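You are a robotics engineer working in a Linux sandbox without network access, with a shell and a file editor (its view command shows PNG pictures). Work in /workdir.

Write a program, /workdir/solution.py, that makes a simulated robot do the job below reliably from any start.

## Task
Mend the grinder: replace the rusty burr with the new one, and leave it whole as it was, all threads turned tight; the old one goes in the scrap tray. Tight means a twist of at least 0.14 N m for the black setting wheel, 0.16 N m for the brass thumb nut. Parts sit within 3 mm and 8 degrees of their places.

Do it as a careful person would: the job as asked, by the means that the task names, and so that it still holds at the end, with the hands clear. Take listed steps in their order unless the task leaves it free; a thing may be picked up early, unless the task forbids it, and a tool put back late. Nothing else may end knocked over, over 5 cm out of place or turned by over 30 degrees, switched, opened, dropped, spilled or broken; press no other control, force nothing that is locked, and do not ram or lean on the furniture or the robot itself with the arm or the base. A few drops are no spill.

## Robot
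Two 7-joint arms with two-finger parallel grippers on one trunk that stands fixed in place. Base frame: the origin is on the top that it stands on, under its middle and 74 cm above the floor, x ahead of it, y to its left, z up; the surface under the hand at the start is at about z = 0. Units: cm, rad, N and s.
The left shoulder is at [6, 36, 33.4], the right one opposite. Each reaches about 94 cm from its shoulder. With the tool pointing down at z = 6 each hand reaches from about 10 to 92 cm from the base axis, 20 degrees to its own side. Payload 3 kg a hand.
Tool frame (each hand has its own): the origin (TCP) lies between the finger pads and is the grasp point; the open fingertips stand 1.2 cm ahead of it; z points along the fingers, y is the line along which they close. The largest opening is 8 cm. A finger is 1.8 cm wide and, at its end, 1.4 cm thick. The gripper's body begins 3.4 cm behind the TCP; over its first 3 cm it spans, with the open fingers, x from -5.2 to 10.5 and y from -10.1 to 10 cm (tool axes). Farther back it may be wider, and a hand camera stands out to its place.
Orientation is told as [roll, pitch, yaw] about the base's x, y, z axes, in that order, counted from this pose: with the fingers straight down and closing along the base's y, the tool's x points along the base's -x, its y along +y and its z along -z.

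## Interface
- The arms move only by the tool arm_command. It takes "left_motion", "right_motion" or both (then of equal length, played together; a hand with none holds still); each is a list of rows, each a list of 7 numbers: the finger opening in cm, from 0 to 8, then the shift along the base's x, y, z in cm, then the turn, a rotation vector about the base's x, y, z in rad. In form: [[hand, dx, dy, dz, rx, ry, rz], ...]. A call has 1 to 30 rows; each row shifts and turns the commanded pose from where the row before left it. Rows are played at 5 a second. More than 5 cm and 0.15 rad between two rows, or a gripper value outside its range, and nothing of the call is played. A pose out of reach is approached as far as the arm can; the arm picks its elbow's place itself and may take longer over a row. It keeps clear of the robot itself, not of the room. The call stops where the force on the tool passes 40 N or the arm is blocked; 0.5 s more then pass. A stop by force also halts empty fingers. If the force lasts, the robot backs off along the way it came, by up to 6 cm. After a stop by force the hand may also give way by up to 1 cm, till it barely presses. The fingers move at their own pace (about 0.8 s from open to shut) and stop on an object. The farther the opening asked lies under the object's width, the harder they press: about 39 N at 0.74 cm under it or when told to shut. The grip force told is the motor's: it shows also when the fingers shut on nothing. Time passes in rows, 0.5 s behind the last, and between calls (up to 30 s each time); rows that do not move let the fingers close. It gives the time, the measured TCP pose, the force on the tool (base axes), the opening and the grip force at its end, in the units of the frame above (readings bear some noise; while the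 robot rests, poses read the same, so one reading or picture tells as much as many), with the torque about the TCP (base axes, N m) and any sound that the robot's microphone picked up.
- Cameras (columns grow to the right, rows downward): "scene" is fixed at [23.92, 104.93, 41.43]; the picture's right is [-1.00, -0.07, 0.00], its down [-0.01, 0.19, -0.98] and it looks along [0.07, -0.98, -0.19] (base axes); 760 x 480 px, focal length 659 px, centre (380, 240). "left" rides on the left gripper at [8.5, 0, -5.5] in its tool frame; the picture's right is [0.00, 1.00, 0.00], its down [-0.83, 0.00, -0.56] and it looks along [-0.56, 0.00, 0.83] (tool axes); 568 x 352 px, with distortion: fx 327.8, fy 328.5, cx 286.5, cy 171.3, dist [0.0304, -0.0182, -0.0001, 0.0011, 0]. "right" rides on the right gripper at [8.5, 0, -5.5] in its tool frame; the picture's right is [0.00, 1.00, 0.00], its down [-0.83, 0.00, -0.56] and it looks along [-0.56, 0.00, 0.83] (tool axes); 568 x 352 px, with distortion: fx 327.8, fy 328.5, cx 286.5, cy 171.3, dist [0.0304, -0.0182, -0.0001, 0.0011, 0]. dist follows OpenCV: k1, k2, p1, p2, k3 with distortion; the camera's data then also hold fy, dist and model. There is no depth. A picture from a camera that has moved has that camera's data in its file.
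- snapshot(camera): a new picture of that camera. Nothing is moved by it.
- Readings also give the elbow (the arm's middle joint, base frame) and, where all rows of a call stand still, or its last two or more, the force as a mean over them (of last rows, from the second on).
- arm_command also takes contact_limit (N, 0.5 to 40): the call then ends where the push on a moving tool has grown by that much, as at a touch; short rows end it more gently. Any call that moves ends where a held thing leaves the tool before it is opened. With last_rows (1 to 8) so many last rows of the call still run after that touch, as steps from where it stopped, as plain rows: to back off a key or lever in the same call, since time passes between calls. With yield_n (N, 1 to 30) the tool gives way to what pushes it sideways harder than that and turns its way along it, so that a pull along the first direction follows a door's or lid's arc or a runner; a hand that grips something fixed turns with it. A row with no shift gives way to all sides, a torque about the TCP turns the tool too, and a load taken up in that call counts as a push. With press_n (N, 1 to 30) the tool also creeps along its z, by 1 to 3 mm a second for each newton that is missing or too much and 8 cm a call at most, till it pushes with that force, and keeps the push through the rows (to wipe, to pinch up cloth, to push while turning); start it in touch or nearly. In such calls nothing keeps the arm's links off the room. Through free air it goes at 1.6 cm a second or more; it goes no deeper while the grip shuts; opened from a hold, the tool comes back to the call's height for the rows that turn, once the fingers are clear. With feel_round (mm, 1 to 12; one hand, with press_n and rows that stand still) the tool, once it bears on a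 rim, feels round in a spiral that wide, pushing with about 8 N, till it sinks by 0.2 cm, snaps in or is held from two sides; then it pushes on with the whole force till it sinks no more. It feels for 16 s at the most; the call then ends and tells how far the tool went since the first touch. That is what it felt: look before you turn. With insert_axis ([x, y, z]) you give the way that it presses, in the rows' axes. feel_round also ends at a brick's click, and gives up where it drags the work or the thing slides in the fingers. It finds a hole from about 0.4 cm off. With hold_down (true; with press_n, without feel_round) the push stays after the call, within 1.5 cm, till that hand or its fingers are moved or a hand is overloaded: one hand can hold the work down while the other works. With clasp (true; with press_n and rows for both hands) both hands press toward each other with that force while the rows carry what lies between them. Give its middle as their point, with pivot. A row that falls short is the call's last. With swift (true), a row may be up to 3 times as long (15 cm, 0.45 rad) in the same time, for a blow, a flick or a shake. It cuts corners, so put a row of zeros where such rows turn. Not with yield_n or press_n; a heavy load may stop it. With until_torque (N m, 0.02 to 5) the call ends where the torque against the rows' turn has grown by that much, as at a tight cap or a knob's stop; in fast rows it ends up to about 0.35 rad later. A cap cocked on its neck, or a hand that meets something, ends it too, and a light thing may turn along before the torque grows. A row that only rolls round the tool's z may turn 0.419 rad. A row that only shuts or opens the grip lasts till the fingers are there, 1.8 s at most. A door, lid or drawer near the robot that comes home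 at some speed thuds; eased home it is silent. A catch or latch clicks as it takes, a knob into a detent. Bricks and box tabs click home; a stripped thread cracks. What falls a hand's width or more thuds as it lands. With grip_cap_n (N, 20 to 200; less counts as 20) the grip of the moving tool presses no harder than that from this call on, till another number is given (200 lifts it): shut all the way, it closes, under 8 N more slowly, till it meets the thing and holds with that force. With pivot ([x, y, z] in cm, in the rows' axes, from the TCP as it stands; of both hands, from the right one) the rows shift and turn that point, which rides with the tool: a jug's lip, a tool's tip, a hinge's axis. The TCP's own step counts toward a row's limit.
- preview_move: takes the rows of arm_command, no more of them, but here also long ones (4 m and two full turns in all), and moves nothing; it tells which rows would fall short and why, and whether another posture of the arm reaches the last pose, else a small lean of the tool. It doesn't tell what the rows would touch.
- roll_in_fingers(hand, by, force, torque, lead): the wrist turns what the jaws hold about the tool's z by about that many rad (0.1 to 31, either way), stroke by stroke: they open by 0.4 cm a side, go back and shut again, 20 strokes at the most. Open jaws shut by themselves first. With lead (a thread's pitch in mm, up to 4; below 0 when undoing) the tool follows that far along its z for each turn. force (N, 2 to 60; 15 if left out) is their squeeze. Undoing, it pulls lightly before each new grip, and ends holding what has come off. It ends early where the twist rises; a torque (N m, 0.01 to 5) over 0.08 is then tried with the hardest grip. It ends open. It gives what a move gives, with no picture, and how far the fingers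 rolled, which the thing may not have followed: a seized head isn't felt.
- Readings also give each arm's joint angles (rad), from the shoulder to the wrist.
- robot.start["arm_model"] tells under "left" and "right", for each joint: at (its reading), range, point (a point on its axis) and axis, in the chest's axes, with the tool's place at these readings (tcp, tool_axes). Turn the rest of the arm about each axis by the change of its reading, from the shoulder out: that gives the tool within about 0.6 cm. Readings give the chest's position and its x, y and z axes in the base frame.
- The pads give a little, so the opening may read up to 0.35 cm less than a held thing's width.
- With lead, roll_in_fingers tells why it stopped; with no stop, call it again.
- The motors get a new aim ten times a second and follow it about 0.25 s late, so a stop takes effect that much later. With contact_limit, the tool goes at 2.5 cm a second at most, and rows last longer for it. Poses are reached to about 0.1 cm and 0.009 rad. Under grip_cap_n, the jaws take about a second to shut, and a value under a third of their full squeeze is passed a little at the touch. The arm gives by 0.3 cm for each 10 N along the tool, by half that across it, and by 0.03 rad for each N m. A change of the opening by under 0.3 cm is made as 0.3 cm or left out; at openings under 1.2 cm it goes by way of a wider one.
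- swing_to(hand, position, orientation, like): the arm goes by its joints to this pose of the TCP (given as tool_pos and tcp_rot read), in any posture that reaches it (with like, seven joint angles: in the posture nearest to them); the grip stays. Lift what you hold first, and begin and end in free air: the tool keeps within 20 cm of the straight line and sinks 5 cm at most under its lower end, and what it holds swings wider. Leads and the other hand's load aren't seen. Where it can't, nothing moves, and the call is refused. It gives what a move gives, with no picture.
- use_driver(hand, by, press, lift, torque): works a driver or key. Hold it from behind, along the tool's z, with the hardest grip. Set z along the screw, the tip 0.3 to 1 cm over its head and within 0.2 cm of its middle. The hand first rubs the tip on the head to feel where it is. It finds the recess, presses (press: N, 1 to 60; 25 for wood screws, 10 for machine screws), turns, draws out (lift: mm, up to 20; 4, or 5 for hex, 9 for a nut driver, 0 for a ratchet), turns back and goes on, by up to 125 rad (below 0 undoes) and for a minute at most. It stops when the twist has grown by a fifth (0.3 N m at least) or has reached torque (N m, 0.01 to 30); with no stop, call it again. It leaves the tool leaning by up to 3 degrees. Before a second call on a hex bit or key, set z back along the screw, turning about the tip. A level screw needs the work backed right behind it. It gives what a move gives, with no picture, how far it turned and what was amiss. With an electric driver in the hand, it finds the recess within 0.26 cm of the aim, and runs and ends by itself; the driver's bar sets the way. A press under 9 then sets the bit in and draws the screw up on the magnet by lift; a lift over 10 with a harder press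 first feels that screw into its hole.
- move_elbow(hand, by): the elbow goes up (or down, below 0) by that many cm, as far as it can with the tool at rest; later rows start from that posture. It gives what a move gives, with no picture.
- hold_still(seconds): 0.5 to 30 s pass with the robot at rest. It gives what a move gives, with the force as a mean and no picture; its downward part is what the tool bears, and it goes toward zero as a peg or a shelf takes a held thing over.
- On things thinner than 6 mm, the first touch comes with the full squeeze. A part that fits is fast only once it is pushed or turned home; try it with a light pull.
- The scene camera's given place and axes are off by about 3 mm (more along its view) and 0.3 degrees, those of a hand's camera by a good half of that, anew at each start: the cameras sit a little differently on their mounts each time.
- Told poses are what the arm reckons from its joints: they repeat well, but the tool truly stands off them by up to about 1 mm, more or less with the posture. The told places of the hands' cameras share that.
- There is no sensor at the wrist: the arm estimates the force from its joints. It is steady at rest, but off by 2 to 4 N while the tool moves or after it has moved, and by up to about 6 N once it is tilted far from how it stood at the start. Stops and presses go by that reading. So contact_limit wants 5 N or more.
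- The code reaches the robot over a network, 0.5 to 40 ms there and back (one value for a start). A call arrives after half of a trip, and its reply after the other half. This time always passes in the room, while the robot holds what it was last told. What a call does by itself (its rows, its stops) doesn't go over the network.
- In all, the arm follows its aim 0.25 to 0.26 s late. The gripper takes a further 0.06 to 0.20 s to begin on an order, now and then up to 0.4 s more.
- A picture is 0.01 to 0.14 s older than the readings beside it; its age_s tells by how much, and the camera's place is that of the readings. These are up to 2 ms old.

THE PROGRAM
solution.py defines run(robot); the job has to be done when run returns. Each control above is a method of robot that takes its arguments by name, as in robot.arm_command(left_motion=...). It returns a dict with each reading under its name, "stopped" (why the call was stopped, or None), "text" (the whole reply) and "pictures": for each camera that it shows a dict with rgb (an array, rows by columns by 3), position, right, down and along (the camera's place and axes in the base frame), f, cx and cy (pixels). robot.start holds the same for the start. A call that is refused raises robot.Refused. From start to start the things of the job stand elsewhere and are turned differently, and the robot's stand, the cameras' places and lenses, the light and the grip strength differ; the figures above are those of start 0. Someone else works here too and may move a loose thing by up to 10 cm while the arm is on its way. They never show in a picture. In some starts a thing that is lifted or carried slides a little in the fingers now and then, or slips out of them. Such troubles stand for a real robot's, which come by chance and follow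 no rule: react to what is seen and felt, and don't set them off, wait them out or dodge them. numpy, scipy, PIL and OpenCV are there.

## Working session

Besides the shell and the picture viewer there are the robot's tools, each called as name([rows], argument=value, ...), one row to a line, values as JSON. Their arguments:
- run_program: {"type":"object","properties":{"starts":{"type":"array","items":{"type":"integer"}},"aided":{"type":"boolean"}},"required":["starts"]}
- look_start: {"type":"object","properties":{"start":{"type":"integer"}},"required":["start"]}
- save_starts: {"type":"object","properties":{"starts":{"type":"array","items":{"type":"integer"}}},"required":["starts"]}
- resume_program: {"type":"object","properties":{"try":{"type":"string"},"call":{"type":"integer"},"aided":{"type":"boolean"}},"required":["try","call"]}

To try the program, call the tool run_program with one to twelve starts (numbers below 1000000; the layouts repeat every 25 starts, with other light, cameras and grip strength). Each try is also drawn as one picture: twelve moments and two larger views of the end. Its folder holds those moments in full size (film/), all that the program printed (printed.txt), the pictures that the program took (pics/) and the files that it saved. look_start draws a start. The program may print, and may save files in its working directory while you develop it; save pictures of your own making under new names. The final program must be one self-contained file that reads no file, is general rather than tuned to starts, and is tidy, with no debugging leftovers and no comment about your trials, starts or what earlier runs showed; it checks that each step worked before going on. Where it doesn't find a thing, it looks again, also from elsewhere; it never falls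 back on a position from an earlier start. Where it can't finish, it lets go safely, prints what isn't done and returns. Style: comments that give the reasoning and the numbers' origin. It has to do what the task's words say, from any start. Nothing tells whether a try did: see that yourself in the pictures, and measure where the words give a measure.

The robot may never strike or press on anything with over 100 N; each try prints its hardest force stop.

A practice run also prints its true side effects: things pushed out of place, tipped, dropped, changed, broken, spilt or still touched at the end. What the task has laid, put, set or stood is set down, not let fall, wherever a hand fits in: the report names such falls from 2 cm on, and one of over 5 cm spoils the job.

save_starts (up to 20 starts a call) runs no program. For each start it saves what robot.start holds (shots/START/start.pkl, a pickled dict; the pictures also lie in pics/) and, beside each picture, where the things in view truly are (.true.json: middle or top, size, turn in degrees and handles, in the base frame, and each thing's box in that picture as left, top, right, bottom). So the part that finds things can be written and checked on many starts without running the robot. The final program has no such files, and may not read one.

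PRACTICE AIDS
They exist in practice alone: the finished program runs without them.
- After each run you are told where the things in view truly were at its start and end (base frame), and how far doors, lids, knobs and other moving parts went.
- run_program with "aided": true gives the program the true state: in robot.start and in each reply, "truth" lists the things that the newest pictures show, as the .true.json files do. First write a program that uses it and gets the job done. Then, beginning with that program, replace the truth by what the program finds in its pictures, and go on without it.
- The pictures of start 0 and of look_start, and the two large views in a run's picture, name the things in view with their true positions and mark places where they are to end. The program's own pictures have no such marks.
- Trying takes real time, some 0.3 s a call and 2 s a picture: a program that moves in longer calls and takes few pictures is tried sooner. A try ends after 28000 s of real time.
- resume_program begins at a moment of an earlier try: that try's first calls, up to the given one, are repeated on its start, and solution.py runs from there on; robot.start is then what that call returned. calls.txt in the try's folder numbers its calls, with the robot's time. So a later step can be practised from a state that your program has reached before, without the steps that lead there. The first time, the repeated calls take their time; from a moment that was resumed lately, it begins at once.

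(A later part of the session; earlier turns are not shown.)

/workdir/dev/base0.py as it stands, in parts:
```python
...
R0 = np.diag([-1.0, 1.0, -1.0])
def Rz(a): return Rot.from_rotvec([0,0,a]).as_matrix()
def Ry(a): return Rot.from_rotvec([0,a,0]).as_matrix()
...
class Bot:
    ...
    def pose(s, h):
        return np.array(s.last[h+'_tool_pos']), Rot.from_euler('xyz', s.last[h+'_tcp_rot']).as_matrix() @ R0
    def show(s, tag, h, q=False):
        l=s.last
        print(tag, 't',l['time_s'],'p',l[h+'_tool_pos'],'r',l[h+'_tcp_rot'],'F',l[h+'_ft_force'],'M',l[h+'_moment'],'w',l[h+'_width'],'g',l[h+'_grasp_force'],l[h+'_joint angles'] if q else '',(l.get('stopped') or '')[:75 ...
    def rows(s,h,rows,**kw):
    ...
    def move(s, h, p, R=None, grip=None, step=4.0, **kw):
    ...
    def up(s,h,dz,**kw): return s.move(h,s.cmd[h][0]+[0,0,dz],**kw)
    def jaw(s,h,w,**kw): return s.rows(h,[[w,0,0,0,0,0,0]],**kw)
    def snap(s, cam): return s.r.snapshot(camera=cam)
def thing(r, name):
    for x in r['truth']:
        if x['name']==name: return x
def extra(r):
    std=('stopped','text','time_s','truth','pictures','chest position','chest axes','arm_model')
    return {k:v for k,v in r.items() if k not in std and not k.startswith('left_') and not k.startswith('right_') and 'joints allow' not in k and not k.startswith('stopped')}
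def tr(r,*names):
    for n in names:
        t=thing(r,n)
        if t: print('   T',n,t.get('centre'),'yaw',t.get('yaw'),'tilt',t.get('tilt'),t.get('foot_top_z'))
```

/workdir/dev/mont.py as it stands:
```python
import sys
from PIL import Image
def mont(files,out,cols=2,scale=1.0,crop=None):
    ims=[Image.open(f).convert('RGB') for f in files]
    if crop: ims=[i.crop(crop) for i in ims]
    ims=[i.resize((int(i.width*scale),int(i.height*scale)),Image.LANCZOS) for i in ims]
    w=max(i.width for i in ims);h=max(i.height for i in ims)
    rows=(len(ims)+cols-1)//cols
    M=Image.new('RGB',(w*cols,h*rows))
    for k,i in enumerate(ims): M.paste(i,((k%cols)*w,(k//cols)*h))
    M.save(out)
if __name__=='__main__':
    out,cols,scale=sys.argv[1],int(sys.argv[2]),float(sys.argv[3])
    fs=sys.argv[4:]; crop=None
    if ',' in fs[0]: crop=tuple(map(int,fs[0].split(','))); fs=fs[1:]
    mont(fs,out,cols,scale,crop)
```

```bash
cd /workdir; P=runs/009_start0/pics; python3 dev/mont.py v/a.png 3 0.9 $(ls $P/*_right.png | sed -n '1p;3p;4p;5p;6p;8p') $(ls $P/*_left.png)
```

```text
(no output)
```

View /workdir/v/a.png

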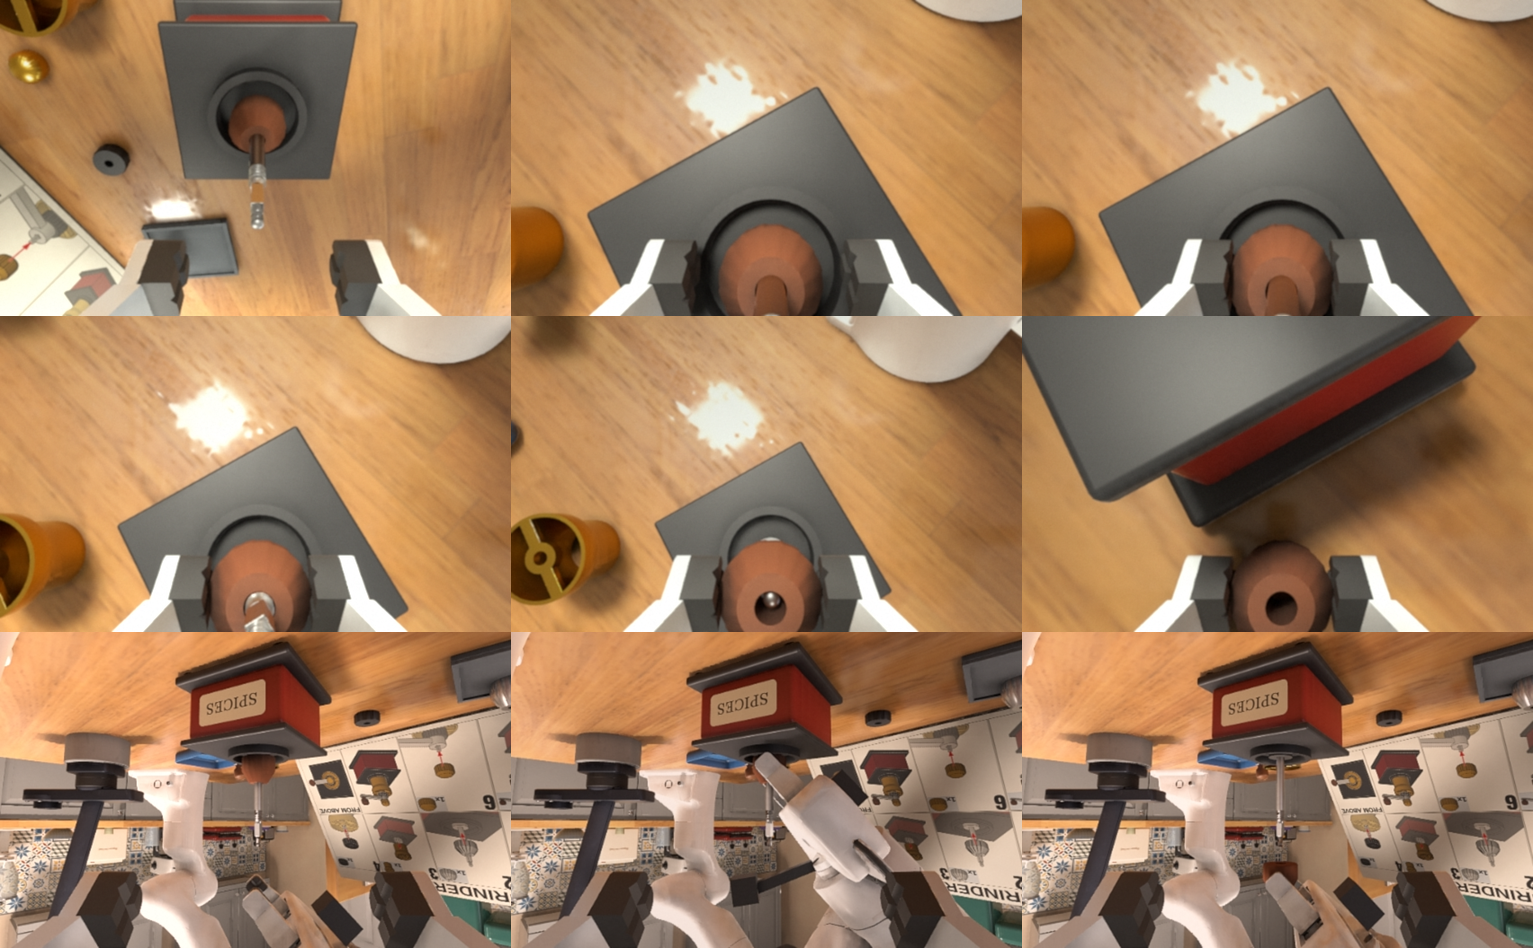

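```bash
cd /workdir; tail -1 runs/009_start0/calls.txt
cat > dev/e8.py <<'EOF'
def run(robot):
    b=Bot(robot); h='right'
    g=np.array([27.8,21.3,0]); Z=np.array([0,0,1.0])
    T=Ry(np.radians(43))@R0
    b.move('left',[27.8,48,24]); 
    b.move(h,[40,15,30],Rz(1.5)@Ry(0.3)@R0); b.move(h,[45,20,30],Rz(3.0)@T); b.move(h,[52.1,23.2,12],Rz(3.14)@T,grip=5.5); b.show('over',h,1); b.snap(h)
    b.move(h,[52.1,23.2,6]); b.snap(h)
    b.move(h,[52.1,23.2,2.3],step=0.7,contact_limit=6); b.show('down',h,1); b.snap(h)
    b.jaw(h,0,grip_cap_n=30); b.show('shut',h); tr(b.snap(h),'new burr')
    b.up(h,20); b.move(h,g+21*Z,Rz(np.radians(69+180))@T); b.show('over',h,1); tr(b.snap(h),'new burr')
    for off in ([0,0],[0.08,0],[0.15,0],[0,0.25]):
        p=g+[*off,0]
        b.move(h,p+19*Z); b.move(h,p+9.0*Z,step=0.5,contact_limit=6); b.show('in %s'%off,h); tr(b.snap(h),'new burr','grinder body')
        if b.last['stopped'] and b.pose(h)[0][2]>10:
            b.rows(h,[[0,0,0,0,0,0,0]]*3,press_n=8,feel_round=4,insert_axis=[0,0,-1]); b.show('feel',h); tr(b.snap(h),'new burr','grinder body')
        b.move(h,[*b.cmd[h][0][:2],19],step=1,contact_limit=12); b.show('out',h)
EOF
cat dev/base0.py dev/e8.py > solution.py
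```

```text
175 230.9 s arm_command
```

resume_program(try="009_start0", call=175, aided=true)

```text
start 0: the program ran to its end; ended at 297 s after 32 calls; force stops 0; side effects: sg burr is still touched; picture: runs/010_start0/film.png
truly, at the start (base frame, cm): grinder body middle [27.8, 21.3, 8.3], turned -150.0 degrees; new burr middle [52.1, 23.2, 1.9], turned -162.0 degrees; brass hopper middle [27.8, 21.3, 10.0], turned -150.0 degrees; crank middle [24.7, 19.5, 16.3], turned -150.0 degrees; black setting wheel middle [27.8, 21.3, 13.7], turned -150.0 degrees; brass thumb nut middle [27.8, 21.3, 16.4], turned -150.0 degrees; scrap top [18.2, -8.4, 0.4], turned -134.0 degrees; spice grinder leaflet middle [56.0, 0.4, 13.3], turned -130.0 degrees; coffee maker lid middle [78.6, -11.9, 39.9], turned to -0.0 degrees (shut 0.0, open 85.0); capsule coffee maker middle [73.5, -16.9, 28.5], turned 135.0 degrees; coffee maker water tank middle [66.6, -23.9, 27.7], turned 135.0 degrees; spares board middle [51.2, 25.5, 0.5], turned -144.0 degrees
truly, at the end (base frame, cm): grinder body middle [27.8, 21.2, 8.3], turned -150.0 degrees; new burr middle [27.9, 21.5, 18.7], turned -81.0 degrees; brass hopper middle [28.1, 6.1, 2.9], turned -150.0 degrees; crank middle [27.1, -4.5, 3.1], turned -150.0 degrees; black setting wheel middle [42.0, 13.0, 0.6], turned -151.0 degrees; brass thumb nut middle [36.0, 5.0, 0.9], turned 88.0 degrees; rusty burr middle [38.0, 22.0, 1.3], turned -150.0 degrees; scrap top [18.1, -8.4, 0.4], turned -134.0 degrees; spares board middle [51.2, 25.5, 0.5], turned -144.0 degrees; spice grinder leaflet middle [56.0, 0.4, 13.3], turned -130.0 degrees; scrap tray middle [18.1, -8.4, 1.1], turned -134.0 degrees
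truly, parts that move: coffee maker lid turns from 0 (shut) to 85 (open) degrees: -0 at the start, -0 to -0 on the way, -0 at the end; coffee maker brew button slides from 0 (shut) to 3 (open) mm: -0 at the start, -0 to -0 on the way, -0 at the end
g 27.1   
   T new burr [52.1, 23.2, 1.9] yaw -162.0 tilt 0 [0.6, 3.2]
over t 248.2 p [27.81, 21.26, 20.99] r [0.005, 0.752, -1.932] F [-0.2, -0.9, -0.6] M [-0.15, 0.09, -0.2] w 3.34 g 26.2 [0.394, 0.398, 0.693, 2.121, -2.002, 0.087, -1.426]  
   T new burr [27.8, 21.3, 20.5] yaw -93.0 tilt 0 [19.2, 21.8]
in [0, 0] t 253.8 p [27.88, 21.35, 9.5] r [0.004, 0.752, -1.937] F [-0.2, -1.1, 0.7] M [-0.12, -0.05, -0.15] w 3.34 g 26.8  stopped in row 21 (right hand): the force on the tool changed by as much as 
   T new burr [27.9, 21.3, 9.0] yaw -93.0 tilt 0 [7.7, 10.3]
   T grinder body [27.8, 21.3, 8.3] yaw -150.0 tilt 0 [0.0, 16.6]
out t 258.2 p [27.83, 21.29, 19.06] r [0.004, 0.752, -1.937] F [-1.4, -3.0, -1.7] M [0.2, -0.04, -0.1] w 3.34 g 27.1   
in [0.08, 0] t 263.6 p [27.84, 21.31, 9.48] r [0.004, 0.752, -1.937] F [-0.3, -1.4, 0.9] M [-0.06, 0.14, -0.17] w 3.34 g 26.5  stopped in row 20 (right hand): the force on the tool changed by as much as 
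   T new burr [27.9, 21.3, 9.0] yaw -93.0 tilt 0 [7.7, 10.3]
   T grinder body [27.8, 21.3, 8.3] yaw -150.0 tilt 0 [0.0, 16.6]
out t 268.0 p [27.83, 21.25, 18.98] r [0.004, 0.752, -1.936] F [-1.0, -2.0, -2.6] M [0.16, 0.06, -0.12] w 3.34 g 26.0   
in [0.15, 0] t 273.4 p [27.88, 21.3, 9.43] r [0.004, 0.752, -1.937] F [-1.8, -0.7, 1.3] M [-0.18, -0.05, -0.1] w 3.34 g 26.8  stopped in row 20 (right hand): the force on the tool changed by as much as 
   T new burr [27.9, 21.3, 9.0] yaw -93.0 tilt 0 [7.7, 10.3]
   T grinder body [27.8, 21.3, 8.3] yaw -150.0 tilt 0 [0.0, 16.6]
out t 277.8 p [27.93, 21.25, 19.06] r [0.004, 0.752, -1.936] F [-1.5, -1.1, -1.0] M [-0.03, 0.0, -0.26] w 3.34 g 26.3   
in [0, 0.25] t 280.2 p [27.89, 21.52, 17.11] r [0.004, 0.752, -1.937] F [-1.8, -2.7, -0.8] M [0.08, 0.0, -0.13] w 3.34 g 26.6  stopped in row 6 (right hand): the force on the tool changed by as much as  
   T new burr [27.9, 21.5, 16.7] yaw -92.0 tilt 5 [15.2, 18.2]
   T grinder body [27.8, 21.3, 8.3] yaw -150.0 tilt 0 [0.0, 16.6]
feel t 292.8 p [27.77, 21.01, 9.39] r [0.0, 0.758, -1.936] F [-3.3, -2.5, 2.5] M [0.12, 0.02, -0.03] w 3.27 g 22.7  stopped in row 3 (right hand): it sank and bears again, or is held from two {'the right tool went since the first touch': [-0.05, -0.44, -0.01]}
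   T new burr [27.9, 21.2, 9.0] yaw -81.0 tilt 0 [7.7, 10.3]
   T grinder body [27.8, 21.2, 8.3] yaw -150.0 tilt 0 [0.0, 16.6]
out t 297.2 p [27.83, 21.36, 19.06] r [0.002, 0.759, -1.934] F [-0.8, -1.4, -1.2] M [-0.18, 0.1, -0.24] w 3.27 g 23.1
```

```bash
cd /workdir; grep -n "253.8" runs/010_start0/calls.txt
cat > dev/e9.py <<'EOF'
def run(robot):
    b=Bot(robot); h='right'
    g=np.array([27.8,21.3,0]); Z=np.array([0,0,1.0])
    b.jaw(h,5); b.up(h,14); 
    R=Rz(np.radians(30))@R0
    b.move(h,[28,15,28],Rz(2.3)@R0); b.move(h,[28,6,26],R,grip=7.5); b.move(h,[28.1,6.1,12]); b.move(h,[28.1,6.1,6.45],step=1); b.jaw(h,0,grip_cap_n=30); b.show('shut',h)
    b.up(h,19); b.move(h,g+24.5*Z); tr(b.snap(h),'brass hopper')
    b.move(h,g+13.2*Z,step=0.5,contact_limit=6); b.show('in',h); tr(b.snap(h),'brass hopper','grinder body','new burr')
    b.jaw(h,7.5); b.up(h,10)
    b.move(h,[42,13,24],grip=4.5); b.move(h,[42,13,5]); b.move(h,[42,13,1.35],step=1); b.jaw(h,0); b.up(h,22)
    b.move(h,g+19*Z,Rz(4.18)@R0 if 0 else Rz(2.0)@R0); b.move(h,g+19*Z,Rz(4.18)@R0)
    tr(b.snap(h),'black setting wheel')
    b.move(h,g+14*Z,step=0.3,contact_limit=6); b.show('in',h); tr(b.snap(h),'black setting wheel')
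    n=10; a=0.418
    for k in range(6):
        if k: b.jaw(h,0)
        b.rows(h,[[0,0,0,-0.01*(i%5>0),0,0,-a] for i in range(n)]); b.show('turn',h)
        r=b.snap(h); tr(r,'black setting wheel','grinder body')
        b.rows(h,[[4.0,0,0,0,0,0,0]]+[[4.0,0,0,0,0,0,a]]*n)
    b.jaw(h,0)
    for k in range(0):
        pass
EOF
cat dev/base0.py dev/e9.py > solution.py
```

```text
191:191 253.8 s arm_command
192:192 253.8 s snapshot
```

resume_program(try="010_start0", call=191, aided=true)

```text
start 0: the program ran to its end; ended at 337 s after 48 calls; force stops 0; side effects: sg wheel is still touched; picture: runs/011_start0/film.png
truly, at the start (base frame, cm): grinder body middle [27.8, 21.3, 8.3], turned -150.0 degrees; new burr middle [52.1, 23.2, 1.9], turned -162.0 degrees; brass hopper middle [27.8, 21.3, 10.0], turned -150.0 degrees; crank middle [24.7, 19.5, 16.3], turned -150.0 degrees; black setting wheel middle [27.8, 21.3, 13.7], turned -150.0 degrees; brass thumb nut middle [27.8, 21.3, 16.4], turned -150.0 degrees; scrap top [18.2, -8.4, 0.4], turned -134.0 degrees; spice grinder leaflet middle [56.0, 0.4, 13.3], turned -130.0 degrees; coffee maker lid middle [78.6, -11.9, 39.9], turned to -0.0 degrees (shut 0.0, open 85.0); capsule coffee maker middle [73.5, -16.9, 28.5], turned 135.0 degrees; coffee maker water tank middle [66.6, -23.9, 27.7], turned 135.0 degrees; spares board middle [51.2, 25.5, 0.5], turned -144.0 degrees
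truly, at the end (base frame, cm): grinder body middle [27.8, 21.3, 8.3], turned -150.0 degrees; new burr middle [27.9, 21.3, 9.0], turned -93.0 degrees; brass hopper middle [20.4, 9.1, 2.9], turned -151.0 degrees; crank middle [27.1, -4.5, 3.1], turned -150.0 degrees; black setting wheel middle [27.8, 21.3, 13.7], turned 61.0 degrees; brass thumb nut middle [36.0, 5.0, 0.9], turned 88.0 degrees; rusty burr middle [38.0, 22.0, 1.3], turned -150.0 degrees; spares board middle [51.2, 25.5, 0.5], turned -144.0 degrees; scrap tray middle [18.1, -8.4, 1.1], turned -134.0 degrees; spice grinder leaflet middle [56.0, 0.4, 13.3], turned -130.0 degrees
truly, parts that move: coffee maker lid turns from 0 (shut) to 85 (open) degrees: -0 at the start, -0 to -0 on the way, -0 at the end; coffee maker brew button slides from 0 (shut) to 3 (open) mm: -0 at the start, -0 to -0 on the way, -0 at the end
shut t 268.9 p [28.04, 6.03, 6.47] r [-0.003, 0.002, 0.527] F [0.0, -0.7, -0.7] M [0.18, 0.1, -0.07] w 0.0 g 15.0   
   T brass hopper [20.4, 9.1, 2.9] yaw -151.0 tilt 0 [0.0, 5.9]
in t 275.4 p [27.83, 21.26, 17.77] r [-0.004, 0.002, 0.527] F [-0.6, 0.3, -0.3] M [-0.08, -0.18, -0.01] w 0.0 g 15.3  stopped in row 15 (right hand): the force on the tool changed by as much as 
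   T brass hopper [20.4, 9.1, 2.9] yaw -151.0 tilt 0 [0.0, 5.9]
   T grinder body [27.8, 21.3, 8.3] yaw -150.0 tilt 0 [0.0, 16.6]
   T new burr [27.9, 21.3, 9.0] yaw -93.0 tilt 0 [7.7, 10.3]
   T black setting wheel [27.8, 21.2, 18.3] yaw 59.0 tilt 0 [17.6, 18.9]
in t 296.2 p [27.85, 21.36, 15.09] r [-0.002, -0.002, -2.11] F [3.4, 0.9, -0.3] M [0.07, -0.13, 0.02] w 3.04 g 26.6  stopped in row 15 (right hand): the force on the tool changed by as much as 
   T black setting wheel [27.8, 21.3, 14.2] yaw 59.0 tilt 0 [13.5, 14.8]
turn t 298.8 p [27.75, 21.28, 14.98] r [0.0, -0.003, -0.002] F [0.6, 0.2, -0.8] M [0.14, 0.04, -0.12] w 3.04 g 26.6   
   T black setting wheel [27.8, 21.3, 14.1] yaw 180.0 tilt 0 [13.5, 14.7]
   T grinder body [27.8, 21.3, 8.3] yaw -150.0 tilt 0 [0.0, 16.6]
turn t 305.8 p [27.87, 21.27, 14.96] r [0.002, -0.002, -0.009] F [2.6, 0.6, -0.7] M [-0.04, -0.09, -0.08] w 3.04 g 27.3   
   T black setting wheel [27.8, 21.3, 14.0] yaw -60.0 tilt 0 [13.4, 14.6]
   T grinder body [27.8, 21.3, 8.3] yaw -150.0 tilt 0 [0.0, 16.6]
turn t 312.7 p [27.88, 21.28, 14.82] r [0.002, -0.001, -0.007] F [3.4, 0.7, 0.2] M [0.14, 0.13, 0.05] w 3.04 g 26.6   
   T black setting wheel [27.8, 21.3, 13.9] yaw 60.0 tilt 0 [13.3, 14.6]
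   T grinder body [27.8, 21.3, 8.3] yaw -150.0 tilt 0 [0.0, 16.6]
turn t 319.5 p [27.89, 21.27, 14.76] r [0.002, -0.004, -0.005] F [2.0, 1.6, 0.1] M [0.02, -0.15, -0.14] w 3.04 g 27.8   
   T black setting wheel [27.8, 21.3, 13.8] yaw -180.0 tilt 0 [13.2, 14.5]
   T grinder body [27.8, 21.3, 8.3] yaw -150.0 tilt 0 [0.0, 16.6]
turn t 326.3 p [27.85, 21.29, 14.66] r [0.0, -0.002, -0.003] F [2.1, 1.7, -0.8] M [0.09, -0.09, -0.09] w 3.04 g 26.3   
   T black setting wheel [27.8, 21.3, 13.8] yaw -59.0 tilt 0 [13.1, 14.4]
   T grinder body [27.8, 21.3, 8.3] yaw -150.0 tilt 0 [0.0, 16.6]
turn t 333.1 p [27.87, 21.29, 14.62] r [0.002, -0.004, 0.002] F [1.8, 2.4, -0.1] M [0.24, -0.07, 0.09] w 3.04 g 26.7   
   T black setting wheel [27.8, 21.3, 13.7] yaw 61.0 tilt 0 [13.0, 14.3]
   T grinder body [27.8, 21.3, 8.3] yaw -150.0 tilt 0 [0.0, 16.6]
```

```bash
cd /workdir; cut -c1-200 runs/011_start0/printed.txt | head -12; tail -22 runs/011_start0/calls.txt | tr '\n' ';'
```

```text
shut t 268.9 p [28.04, 6.03, 6.47] r [-0.003, 0.002, 0.527] F [0.0, -0.7, -0.7] M [0.18, 0.1, -0.07] w 0.0 g 15.0   
   T brass hopper [20.4, 9.1, 2.9] yaw -151.0 tilt 0 [0.0, 5.9]
in t 275.4 p [27.83, 21.26, 17.77] r [-0.004, 0.002, 0.527] F [-0.6, 0.3, -0.3] M [-0.08, -0.18, -0.01] w 0.0 g 15.3  stopped in row 15 (right hand): the force on the tool changed by as much as 
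   T brass hopper [20.4, 9.1, 2.9] yaw -151.0 tilt 0 [0.0, 5.9]
   T grinder body [27.8, 21.3, 8.3] yaw -150.0 tilt 0 [0.0, 16.6]
   T new burr [27.9, 21.3, 9.0] yaw -93.0 tilt 0 [7.7, 10.3]
   T black setting wheel [27.8, 21.2, 18.3] yaw 59.0 tilt 0 [17.6, 18.9]
in t 296.2 p [27.85, 21.36, 15.09] r [-0.002, -0.002, -2.11] F [3.4, 0.9, -0.3] M [0.07, -0.13, 0.02] w 3.04 g 26.6  stopped in row 15 (right hand): the force on the tool changed by as much as 
   T black setting wheel [27.8, 21.3, 14.2] yaw 59.0 tilt 0 [13.5, 14.8]
turn t 298.8 p [27.75, 21.28, 14.98] r [0.0, -0.003, -0.002] F [0.6, 0.2, -0.8] M [0.14, 0.04, -0.12] w 3.04 g 26.6   
   T black setting wheel [27.8, 21.3, 14.1] yaw 180.0 tilt 0 [13.5, 14.7]
   T grinder body [27.8, 21.3, 8.3] yaw -150.0 tilt 0 [0.0, 16.6]
218 301.8 s arm_command;219 303.3 s arm_command;220 305.8 s arm_command;221 305.8 s snapshot;222 308.8 s arm_command;223 310.1 s arm_command;224 312.7 s arm_command;225 312.7 s snapshot;226 315.7 s arm_command;227 317.0 s arm_command;228 319.5 s arm_command;229 319.6 s snapshot;230 322.5 s arm_command;231 323.8 s arm_command;232 326.3 s arm_command;233 326.4 s snapshot;234 329.3 s arm_command;235 330.6 s arm_command;236 333.1 s arm_command;237 333.1 s snapshot;238 336.1 s arm_command;239 337.4 s arm_command;
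```

```bash
cd /workdir
cat > dev/e9.py <<'EOF'
def pick(b,h,name,z,R,w):
    for k in range(3):
        c=np.array(thing(b.snap(h),name)['centre'])
        b.move(h,[c[0],c[1],z+7],R,grip=w)
        t=thing(b.snap(h),name); c2=np.array(t['centre']); print('pick',name,c,c2)
        if np.linalg.norm(c2-c)<0.3: break
    b.move(h,[c[0],c[1],z],step=1); b.jaw(h,0,grip_cap_n=30); b.show('shut',h)
def run(robot):
    b=Bot(robot); h='right'
    g=np.array([27.8,21.3,0]); Z=np.array([0,0,1.0])
    b.jaw(h,5); b.up(h,14); 
    R=Rz(np.radians(30))@R0
    b.move(h,[28,15,28],Rz(2.3)@R0); b.move(h,[28,6,26],R,grip=7.5); pick(b,h,'brass hopper',6.45,R,7.5)
    b.up(h,19); b.move(h,g+24.5*Z); tr(b.snap(h),'brass hopper')
    b.move(h,g+13.2*Z,step=0.5,contact_limit=6); b.show('in',h); tr(b.snap(h),'brass hopper','grinder body')
    b.jaw(h,7.5); b.up(h,10)
    b.move(h,[42,13,24],grip=4.5); pick(b,h,'black setting wheel',1.3,R,4.5); b.up(h,22)
    b.move(h,g+19*Z,Rz(2.0)@R0); b.move(h,g+19*Z,Rz(4.18)@R0)
    b.move(h,g+14*Z,step=0.3,contact_limit=6); b.show('in',h); tr(b.snap(h),'black setting wheel')
    n=10; a=0.418
    for k in range(6):
        if k: b.jaw(h,0)
        b.rows(h,[[0,0,0,-0.01*(i%5>0),0,0,-a] for i in range(n)])
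        b.rows(h,[[4.0,0,0,0,0,0,0]]+[[4.0,0,0,0,0,0,a]]*n)
    b.move(h,g+14.4*Z)
    b.jaw(h,0); b.show('shut',h); tr(b.snap(h),'black setting wheel','grinder body')
    for k in range(12):
        b.rows(h,[[0,0,0,0,0,0,-0.1]]*2+[[0,0,0,0,0,0,0]]*3); b.show('t',h)
        r=b.snap(h); print('    ',[thing(r,n)['yaw'] for n in('black setting wheel','grinder body','brass hopper')])
EOF
cat dev/base0.py dev/e9.py > solution.py
```

```text
(no output)
```

resume_program(try="010_start0", call=191, aided=true)

```text
start 0: the program ran to its end; ended at 359 s after 71 calls; force stops 0; side effects: sg wheel is still touched; picture: runs/012_start0/film.png
truly, at the start (base frame, cm): grinder body middle [27.8, 21.3, 8.3], turned -150.0 degrees; new burr middle [52.1, 23.2, 1.9], turned -162.0 degrees; brass hopper middle [27.8, 21.3, 10.0], turned -150.0 degrees; crank middle [24.7, 19.5, 16.3], turned -150.0 degrees; black setting wheel middle [27.8, 21.3, 13.7], turned -150.0 degrees; brass thumb nut middle [27.8, 21.3, 16.4], turned -150.0 degrees; scrap top [18.2, -8.4, 0.4], turned -134.0 degrees; spice grinder leaflet middle [56.0, 0.4, 13.3], turned -130.0 degrees; coffee maker lid middle [78.6, -11.9, 39.9], turned to -0.0 degrees (shut 0.0, open 85.0); capsule coffee maker middle [73.5, -16.9, 28.5], turned 135.0 degrees; coffee maker water tank middle [66.6, -23.9, 27.7], turned 135.0 degrees; spares board middle [51.2, 25.5, 0.5], turned -144.0 degrees
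truly, at the end (base frame, cm): grinder body middle [27.8, 21.3, 8.3], turned -150.0 degrees; new burr middle [27.8, 21.3, 9.0], turned -93.0 degrees; brass hopper middle [20.4, 9.2, 2.9], turned -151.0 degrees; crank middle [27.1, -4.5, 3.1], turned -150.0 degrees; black setting wheel middle [27.8, 21.3, 13.7], turned 58.0 degrees; brass thumb nut middle [36.0, 5.0, 0.9], turned 88.0 degrees; rusty burr middle [38.0, 22.0, 1.3], turned -150.0 degrees; scrap top [18.1, -8.4, 0.4], turned -134.0 degrees; spares board middle [51.2, 25.5, 0.5], turned -144.0 degrees; scrap tray middle [18.1, -8.4, 1.1], turned -134.0 degrees; spice grinder leaflet middle [56.0, 0.4, 13.3], turned -130.0 degrees
truly, parts that move: coffee maker lid turns from 0 (shut) to 85 (open) degrees: -0 at the start, -0 to -0 on the way, -0 at the end; coffee maker brew button slides from 0 (shut) to 3 (open) mm: -0 at the start, -0 to -0 on the way, -0 at the end
w -151.0 tilt 0 [0.0, 5.9]
   T grinder body [27.8, 21.3, 8.3] yaw -150.0 tilt 0 [0.0, 16.6]
pick black setting wheel [42.  13.   0.6] [42.  13.   0.6]
shut t 285.6 p [41.89, 13.0, 1.29] r [0.002, -0.002, 0.522] F [0.2, 0.2, 0.2] M [0.02, 0.0, 0.02] w 3.08 g 26.6   
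in t 297.5 p [27.85, 21.38, 14.84] r [0.005, 0.002, -2.11] F [3.0, 0.8, 1.4] M [0.02, -0.11, -0.11] w 3.08 g 27.1  stopped in row 16 (right hand): the force on the tool changed by as much as 
   T black setting wheel [27.8, 21.3, 14.2] yaw 58.0 tilt 0 [13.5, 14.8]
shut t 339.2 p [27.75, 21.21, 14.34] r [0.002, 0.005, -2.107] F [2.8, 1.9, 0.5] M [0.04, 0.13, 0.02] w 3.08 g 27.2   
   T black setting wheel [27.8, 21.3, 13.7] yaw 60.0 tilt 0 [13.0, 14.3]
   T grinder body [27.8, 21.3, 8.3] yaw -150.0 tilt 0 [0.0, 16.6]
t t 340.8 p [27.73, 21.21, 14.35] r [0.002, 0.002, -2.297] F [2.1, -1.7, -0.8] M [0.13, 0.09, 0.28] w 3.12 g 30.0   
     [58.0, -150.0, -151.0]
t t 342.3 p [27.73, 21.23, 14.35] r [0.0, 0.002, -2.503] F [1.5, 1.0, -0.8] M [0.04, 0.02, -0.02] w 3.12 g 29.2   
     [58.0, -150.0, -151.0]
t t 343.9 p [27.65, 21.19, 14.37] r [0.0, 0.0, -2.688] F [-1.2, -0.9, 0.2] M [0.04, -0.09, 0.41] w 3.08 g 27.5   
     [58.0, -150.0, -151.0]
t t 345.4 p [27.71, 21.26, 14.35] r [0.0, 0.0, -2.896] F [0.3, 0.7, -0.3] M [0.03, 0.05, 0.12] w 3.12 g 30.1   
     [58.0, -150.0, -151.0]
t t 347.7 p [27.7, 21.29, 14.34] r [0.0, -0.002, -3.107] F [-1.8, 0.2, -0.8] M [0.17, -0.17, -0.04] w 3.08 g 27.0   
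     [58.0, -150.0, -151.0]
t t 349.3 p [27.67, 21.31, 14.38] r [-0.002, -0.004, 2.988] F [0.1, 4.6, 0.4] M [0.09, -0.04, 0.37] w 3.12 g 29.0   
     [58.0, -150.0, -151.0]
t t 350.9 p [27.68, 21.33, 14.46] r [0.0, -0.003, 2.787] F [0.6, 3.7, -1.2] M [0.17, 0.1, 0.16] w 3.12 g 30.0   
     [58.0, -150.0, -151.0]
t t 352.4 p [27.77, 21.29, 14.48] r [0.0, -0.004, 2.586] F [0.6, 3.5, -1.9] M [0.08, -0.13, 0.23] w 3.08 g 26.6   
     [58.0, -150.0, -151.0]
t t 354.0 p [27.74, 21.33, 14.49] r [-0.002, 0.0, 2.39] F [3.6, 3.8, 0.0] M [0.06, 0.27, 0.42] w 3.12 g 29.5   
     [58.0, -150.0, -151.0]
t t 355.5 p [27.78, 21.29, 14.5] r [-0.002, 0.002, 2.183] F [3.0, 3.8, -0.6] M [0.07, -0.05, 0.14] w 3.12 g 28.7   
     [58.0, -150.0, -151.0]
t t 357.1 p [27.78, 21.32, 14.52] r [0.0, -0.003, 1.993] F [2.6, 3.6, -1.0] M [0.01, -0.11, 0.38] w 3.08 g 27.5   
     [58.0, -150.0, -151.0]
t t 358.7 p [27.8, 21.27, 14.52] r [0.0, 0.002, 1.787] F [2.6, 0.9, -0.1] M [0.16, 0.14, 0.29] w 3.12 g 29.3   
     [58.0, -150.0, -151.0]
```

```bash
cd /workdir; cut -c1-200 runs/012_start0/printed.txt | head -24; tail -28 runs/012_start0/calls.txt | head -5| tr '\n' ';'
```

```text
pick brass hopper [28.1  6.1  2.9] [28.1  6.1  2.9]
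shut t 269.5 p [28.05, 6.03, 6.46] r [-0.002, 0.002, 0.527] F [0.9, 0.5, -0.5] M [0.01, 0.09, -0.01] w 0.0 g 15.5   
   T brass hopper [20.4, 9.2, 2.9] yaw -151.0 tilt 0 [0.0, 5.9]
in t 276.1 p [27.85, 21.23, 17.77] r [-0.004, 0.002, 0.527] F [-0.2, -0.5, 1.3] M [0.18, 0.02, -0.18] w 0.0 g 15.3  stopped in row 16 (right hand): the force on the tool changed by as much as 
   T brass hopper [20.4, 9.2, 2.9] yaw -151.0 tilt 0 [0.0, 5.9]
   T grinder body [27.8, 21.3, 8.3] yaw -150.0 tilt 0 [0.0, 16.6]
pick black setting wheel [42.  13.   0.6] [42.  13.   0.6]
shut t 285.6 p [41.89, 13.0, 1.29] r [0.002, -0.002, 0.522] F [0.2, 0.2, 0.2] M [0.02, 0.0, 0.02] w 3.08 g 26.6   
in t 297.5 p [27.85, 21.38, 14.84] r [0.005, 0.002, -2.11] F [3.0, 0.8, 1.4] M [0.02, -0.11, -0.11] w 3.08 g 27.1  stopped in row 16 (right hand): the force on the tool changed by as much as 
   T black setting wheel [27.8, 21.3, 14.2] yaw 58.0 tilt 0 [13.5, 14.8]
shut t 339.2 p [27.75, 21.21, 14.34] r [0.002, 0.005, -2.107] F [2.8, 1.9, 0.5] M [0.04, 0.13, 0.02] w 3.08 g 27.2   
   T black setting wheel [27.8, 21.3, 13.7] yaw 60.0 tilt 0 [13.0, 14.3]
   T grinder body [27.8, 21.3, 8.3] yaw -150.0 tilt 0 [0.0, 16.6]
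t t 340.8 p [27.73, 21.21, 14.35] r [0.002, 0.002, -2.297] F [2.1, -1.7, -0.8] M [0.13, 0.09, 0.28] w 3.12 g 30.0   
     [58.0, -150.0, -151.0]
t t 342.3 p [27.73, 21.23, 14.35] r [0.0, 0.002, -2.503] F [1.5, 1.0, -0.8] M [0.04, 0.02, -0.02] w 3.12 g 29.2   
     [58.0, -150.0, -151.0]
t t 343.9 p [27.65, 21.19, 14.37] r [0.0, 0.0, -2.688] F [-1.2, -0.9, 0.2] M [0.04, -0.09, 0.41] w 3.08 g 27.5   
     [58.0, -150.0, -151.0]
t t 345.4 p [27.71, 21.26, 14.35] r [0.0, 0.0, -2.896] F [0.3, 0.7, -0.3] M [0.03, 0.05, 0.12] w 3.12 g 30.1   
     [58.0, -150.0, -151.0]
t t 347.7 p [27.7, 21.29, 14.34] r [0.0, -0.002, -3.107] F [-1.8, 0.2, -0.8] M [0.17, -0.17, -0.04] w 3.08 g 27.0   
     [58.0, -150.0, -151.0]
t t 349.3 p [27.67, 21.31, 14.38] r [-0.002, -0.004, 2.988] F [0.1, 4.6, 0.4] M [0.09, -0.04, 0.37] w 3.12 g 29.0   
235 337.1 s arm_command;236 337.9 s arm_command;237 339.2 s arm_command;238 339.2 s snapshot;239 340.8 s arm_command;
```

```bash
cd /workdir
cat > dev/e10.py <<'EOF'
def run(robot):
    b=Bot(robot); Z=np.array([0,0,1.0])
    c=np.array(thing(robot.start,'new burr')['centre'])
    if c[1]<15: h='right'; R=Rz(2.6)@R0; b.move('left',[40,35,42]); b.move(h,[32,-8,36],Rz(1.3)@R0)
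    else: h='left'; R=R0
    b.move(h,[c[0]+3,c[1],30],R,grip=6); b.move(h,[c[0],c[1],12]); b.snap(h)
    for z in (10,8,6,5,4,3,2.2):
        r=b.move(h,[c[0],c[1],z],contact_limit=8); c2=np.array(thing(r,'new burr')['centre'])
        if np.linalg.norm(c2-c)>0.3:
            print('moved at z',z,c,c2); c=c2; b.up(h,6); b.move(h,[c[0],c[1],10]); b.snap(h); b.move(h,[c[0],c[1],2.2],contact_limit=8); break
    last=[None]
    def log(tag):
        t=thing(b.last,'new burr'); p,R=b.pose(h)
        if t is None: print(tag,'unseen'); return
        v=np.r_[R.T@(np.array(t['centre'])-p),t['tilt']/20,b.last[h+'_width']]
        if last[0] is None or np.abs(v-last[0]).max()>0.14 or b.last['stopped']:
            print(tag,b.last['time_s'],'tcp',p,'rel',v[:3].round(2),'tilt',t['tilt'],'yaw',t['yaw'],'c',t['centre'],'w',v[4],b.last['stopped'],extra(b.last)); last[0]=v
    for k in range(3):
        b.jaw(h,0,grip_cap_n=30); b.snap(h); log('grip%d'%k)
        p=b.cmd[h][0].copy()
        for d in ([0,0,4],[0,0,10],[0,0,21],[6,0,21],[6,3,25],[6,3,25],[0,0,21],[0,0,10],[0,0,3]):
            b.move(h,p+d); log('carry')
        if b.last[h+'_width']<1: tr(b.snap(h),'new burr'); return
        b.move(h,p,step=0.5,contact_limit=6); b.last['stopped']=None; log('set'); b.jaw(h,6); b.move(h,p+[0,0,3]); c=thing(b.last,'new burr')['centre']; b.move(h,[c[0],c[1],2.2],contact_limit=8)
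EOF
cat dev/base0.py dev/e10.py > solution.py
```

```text
(no output)
```

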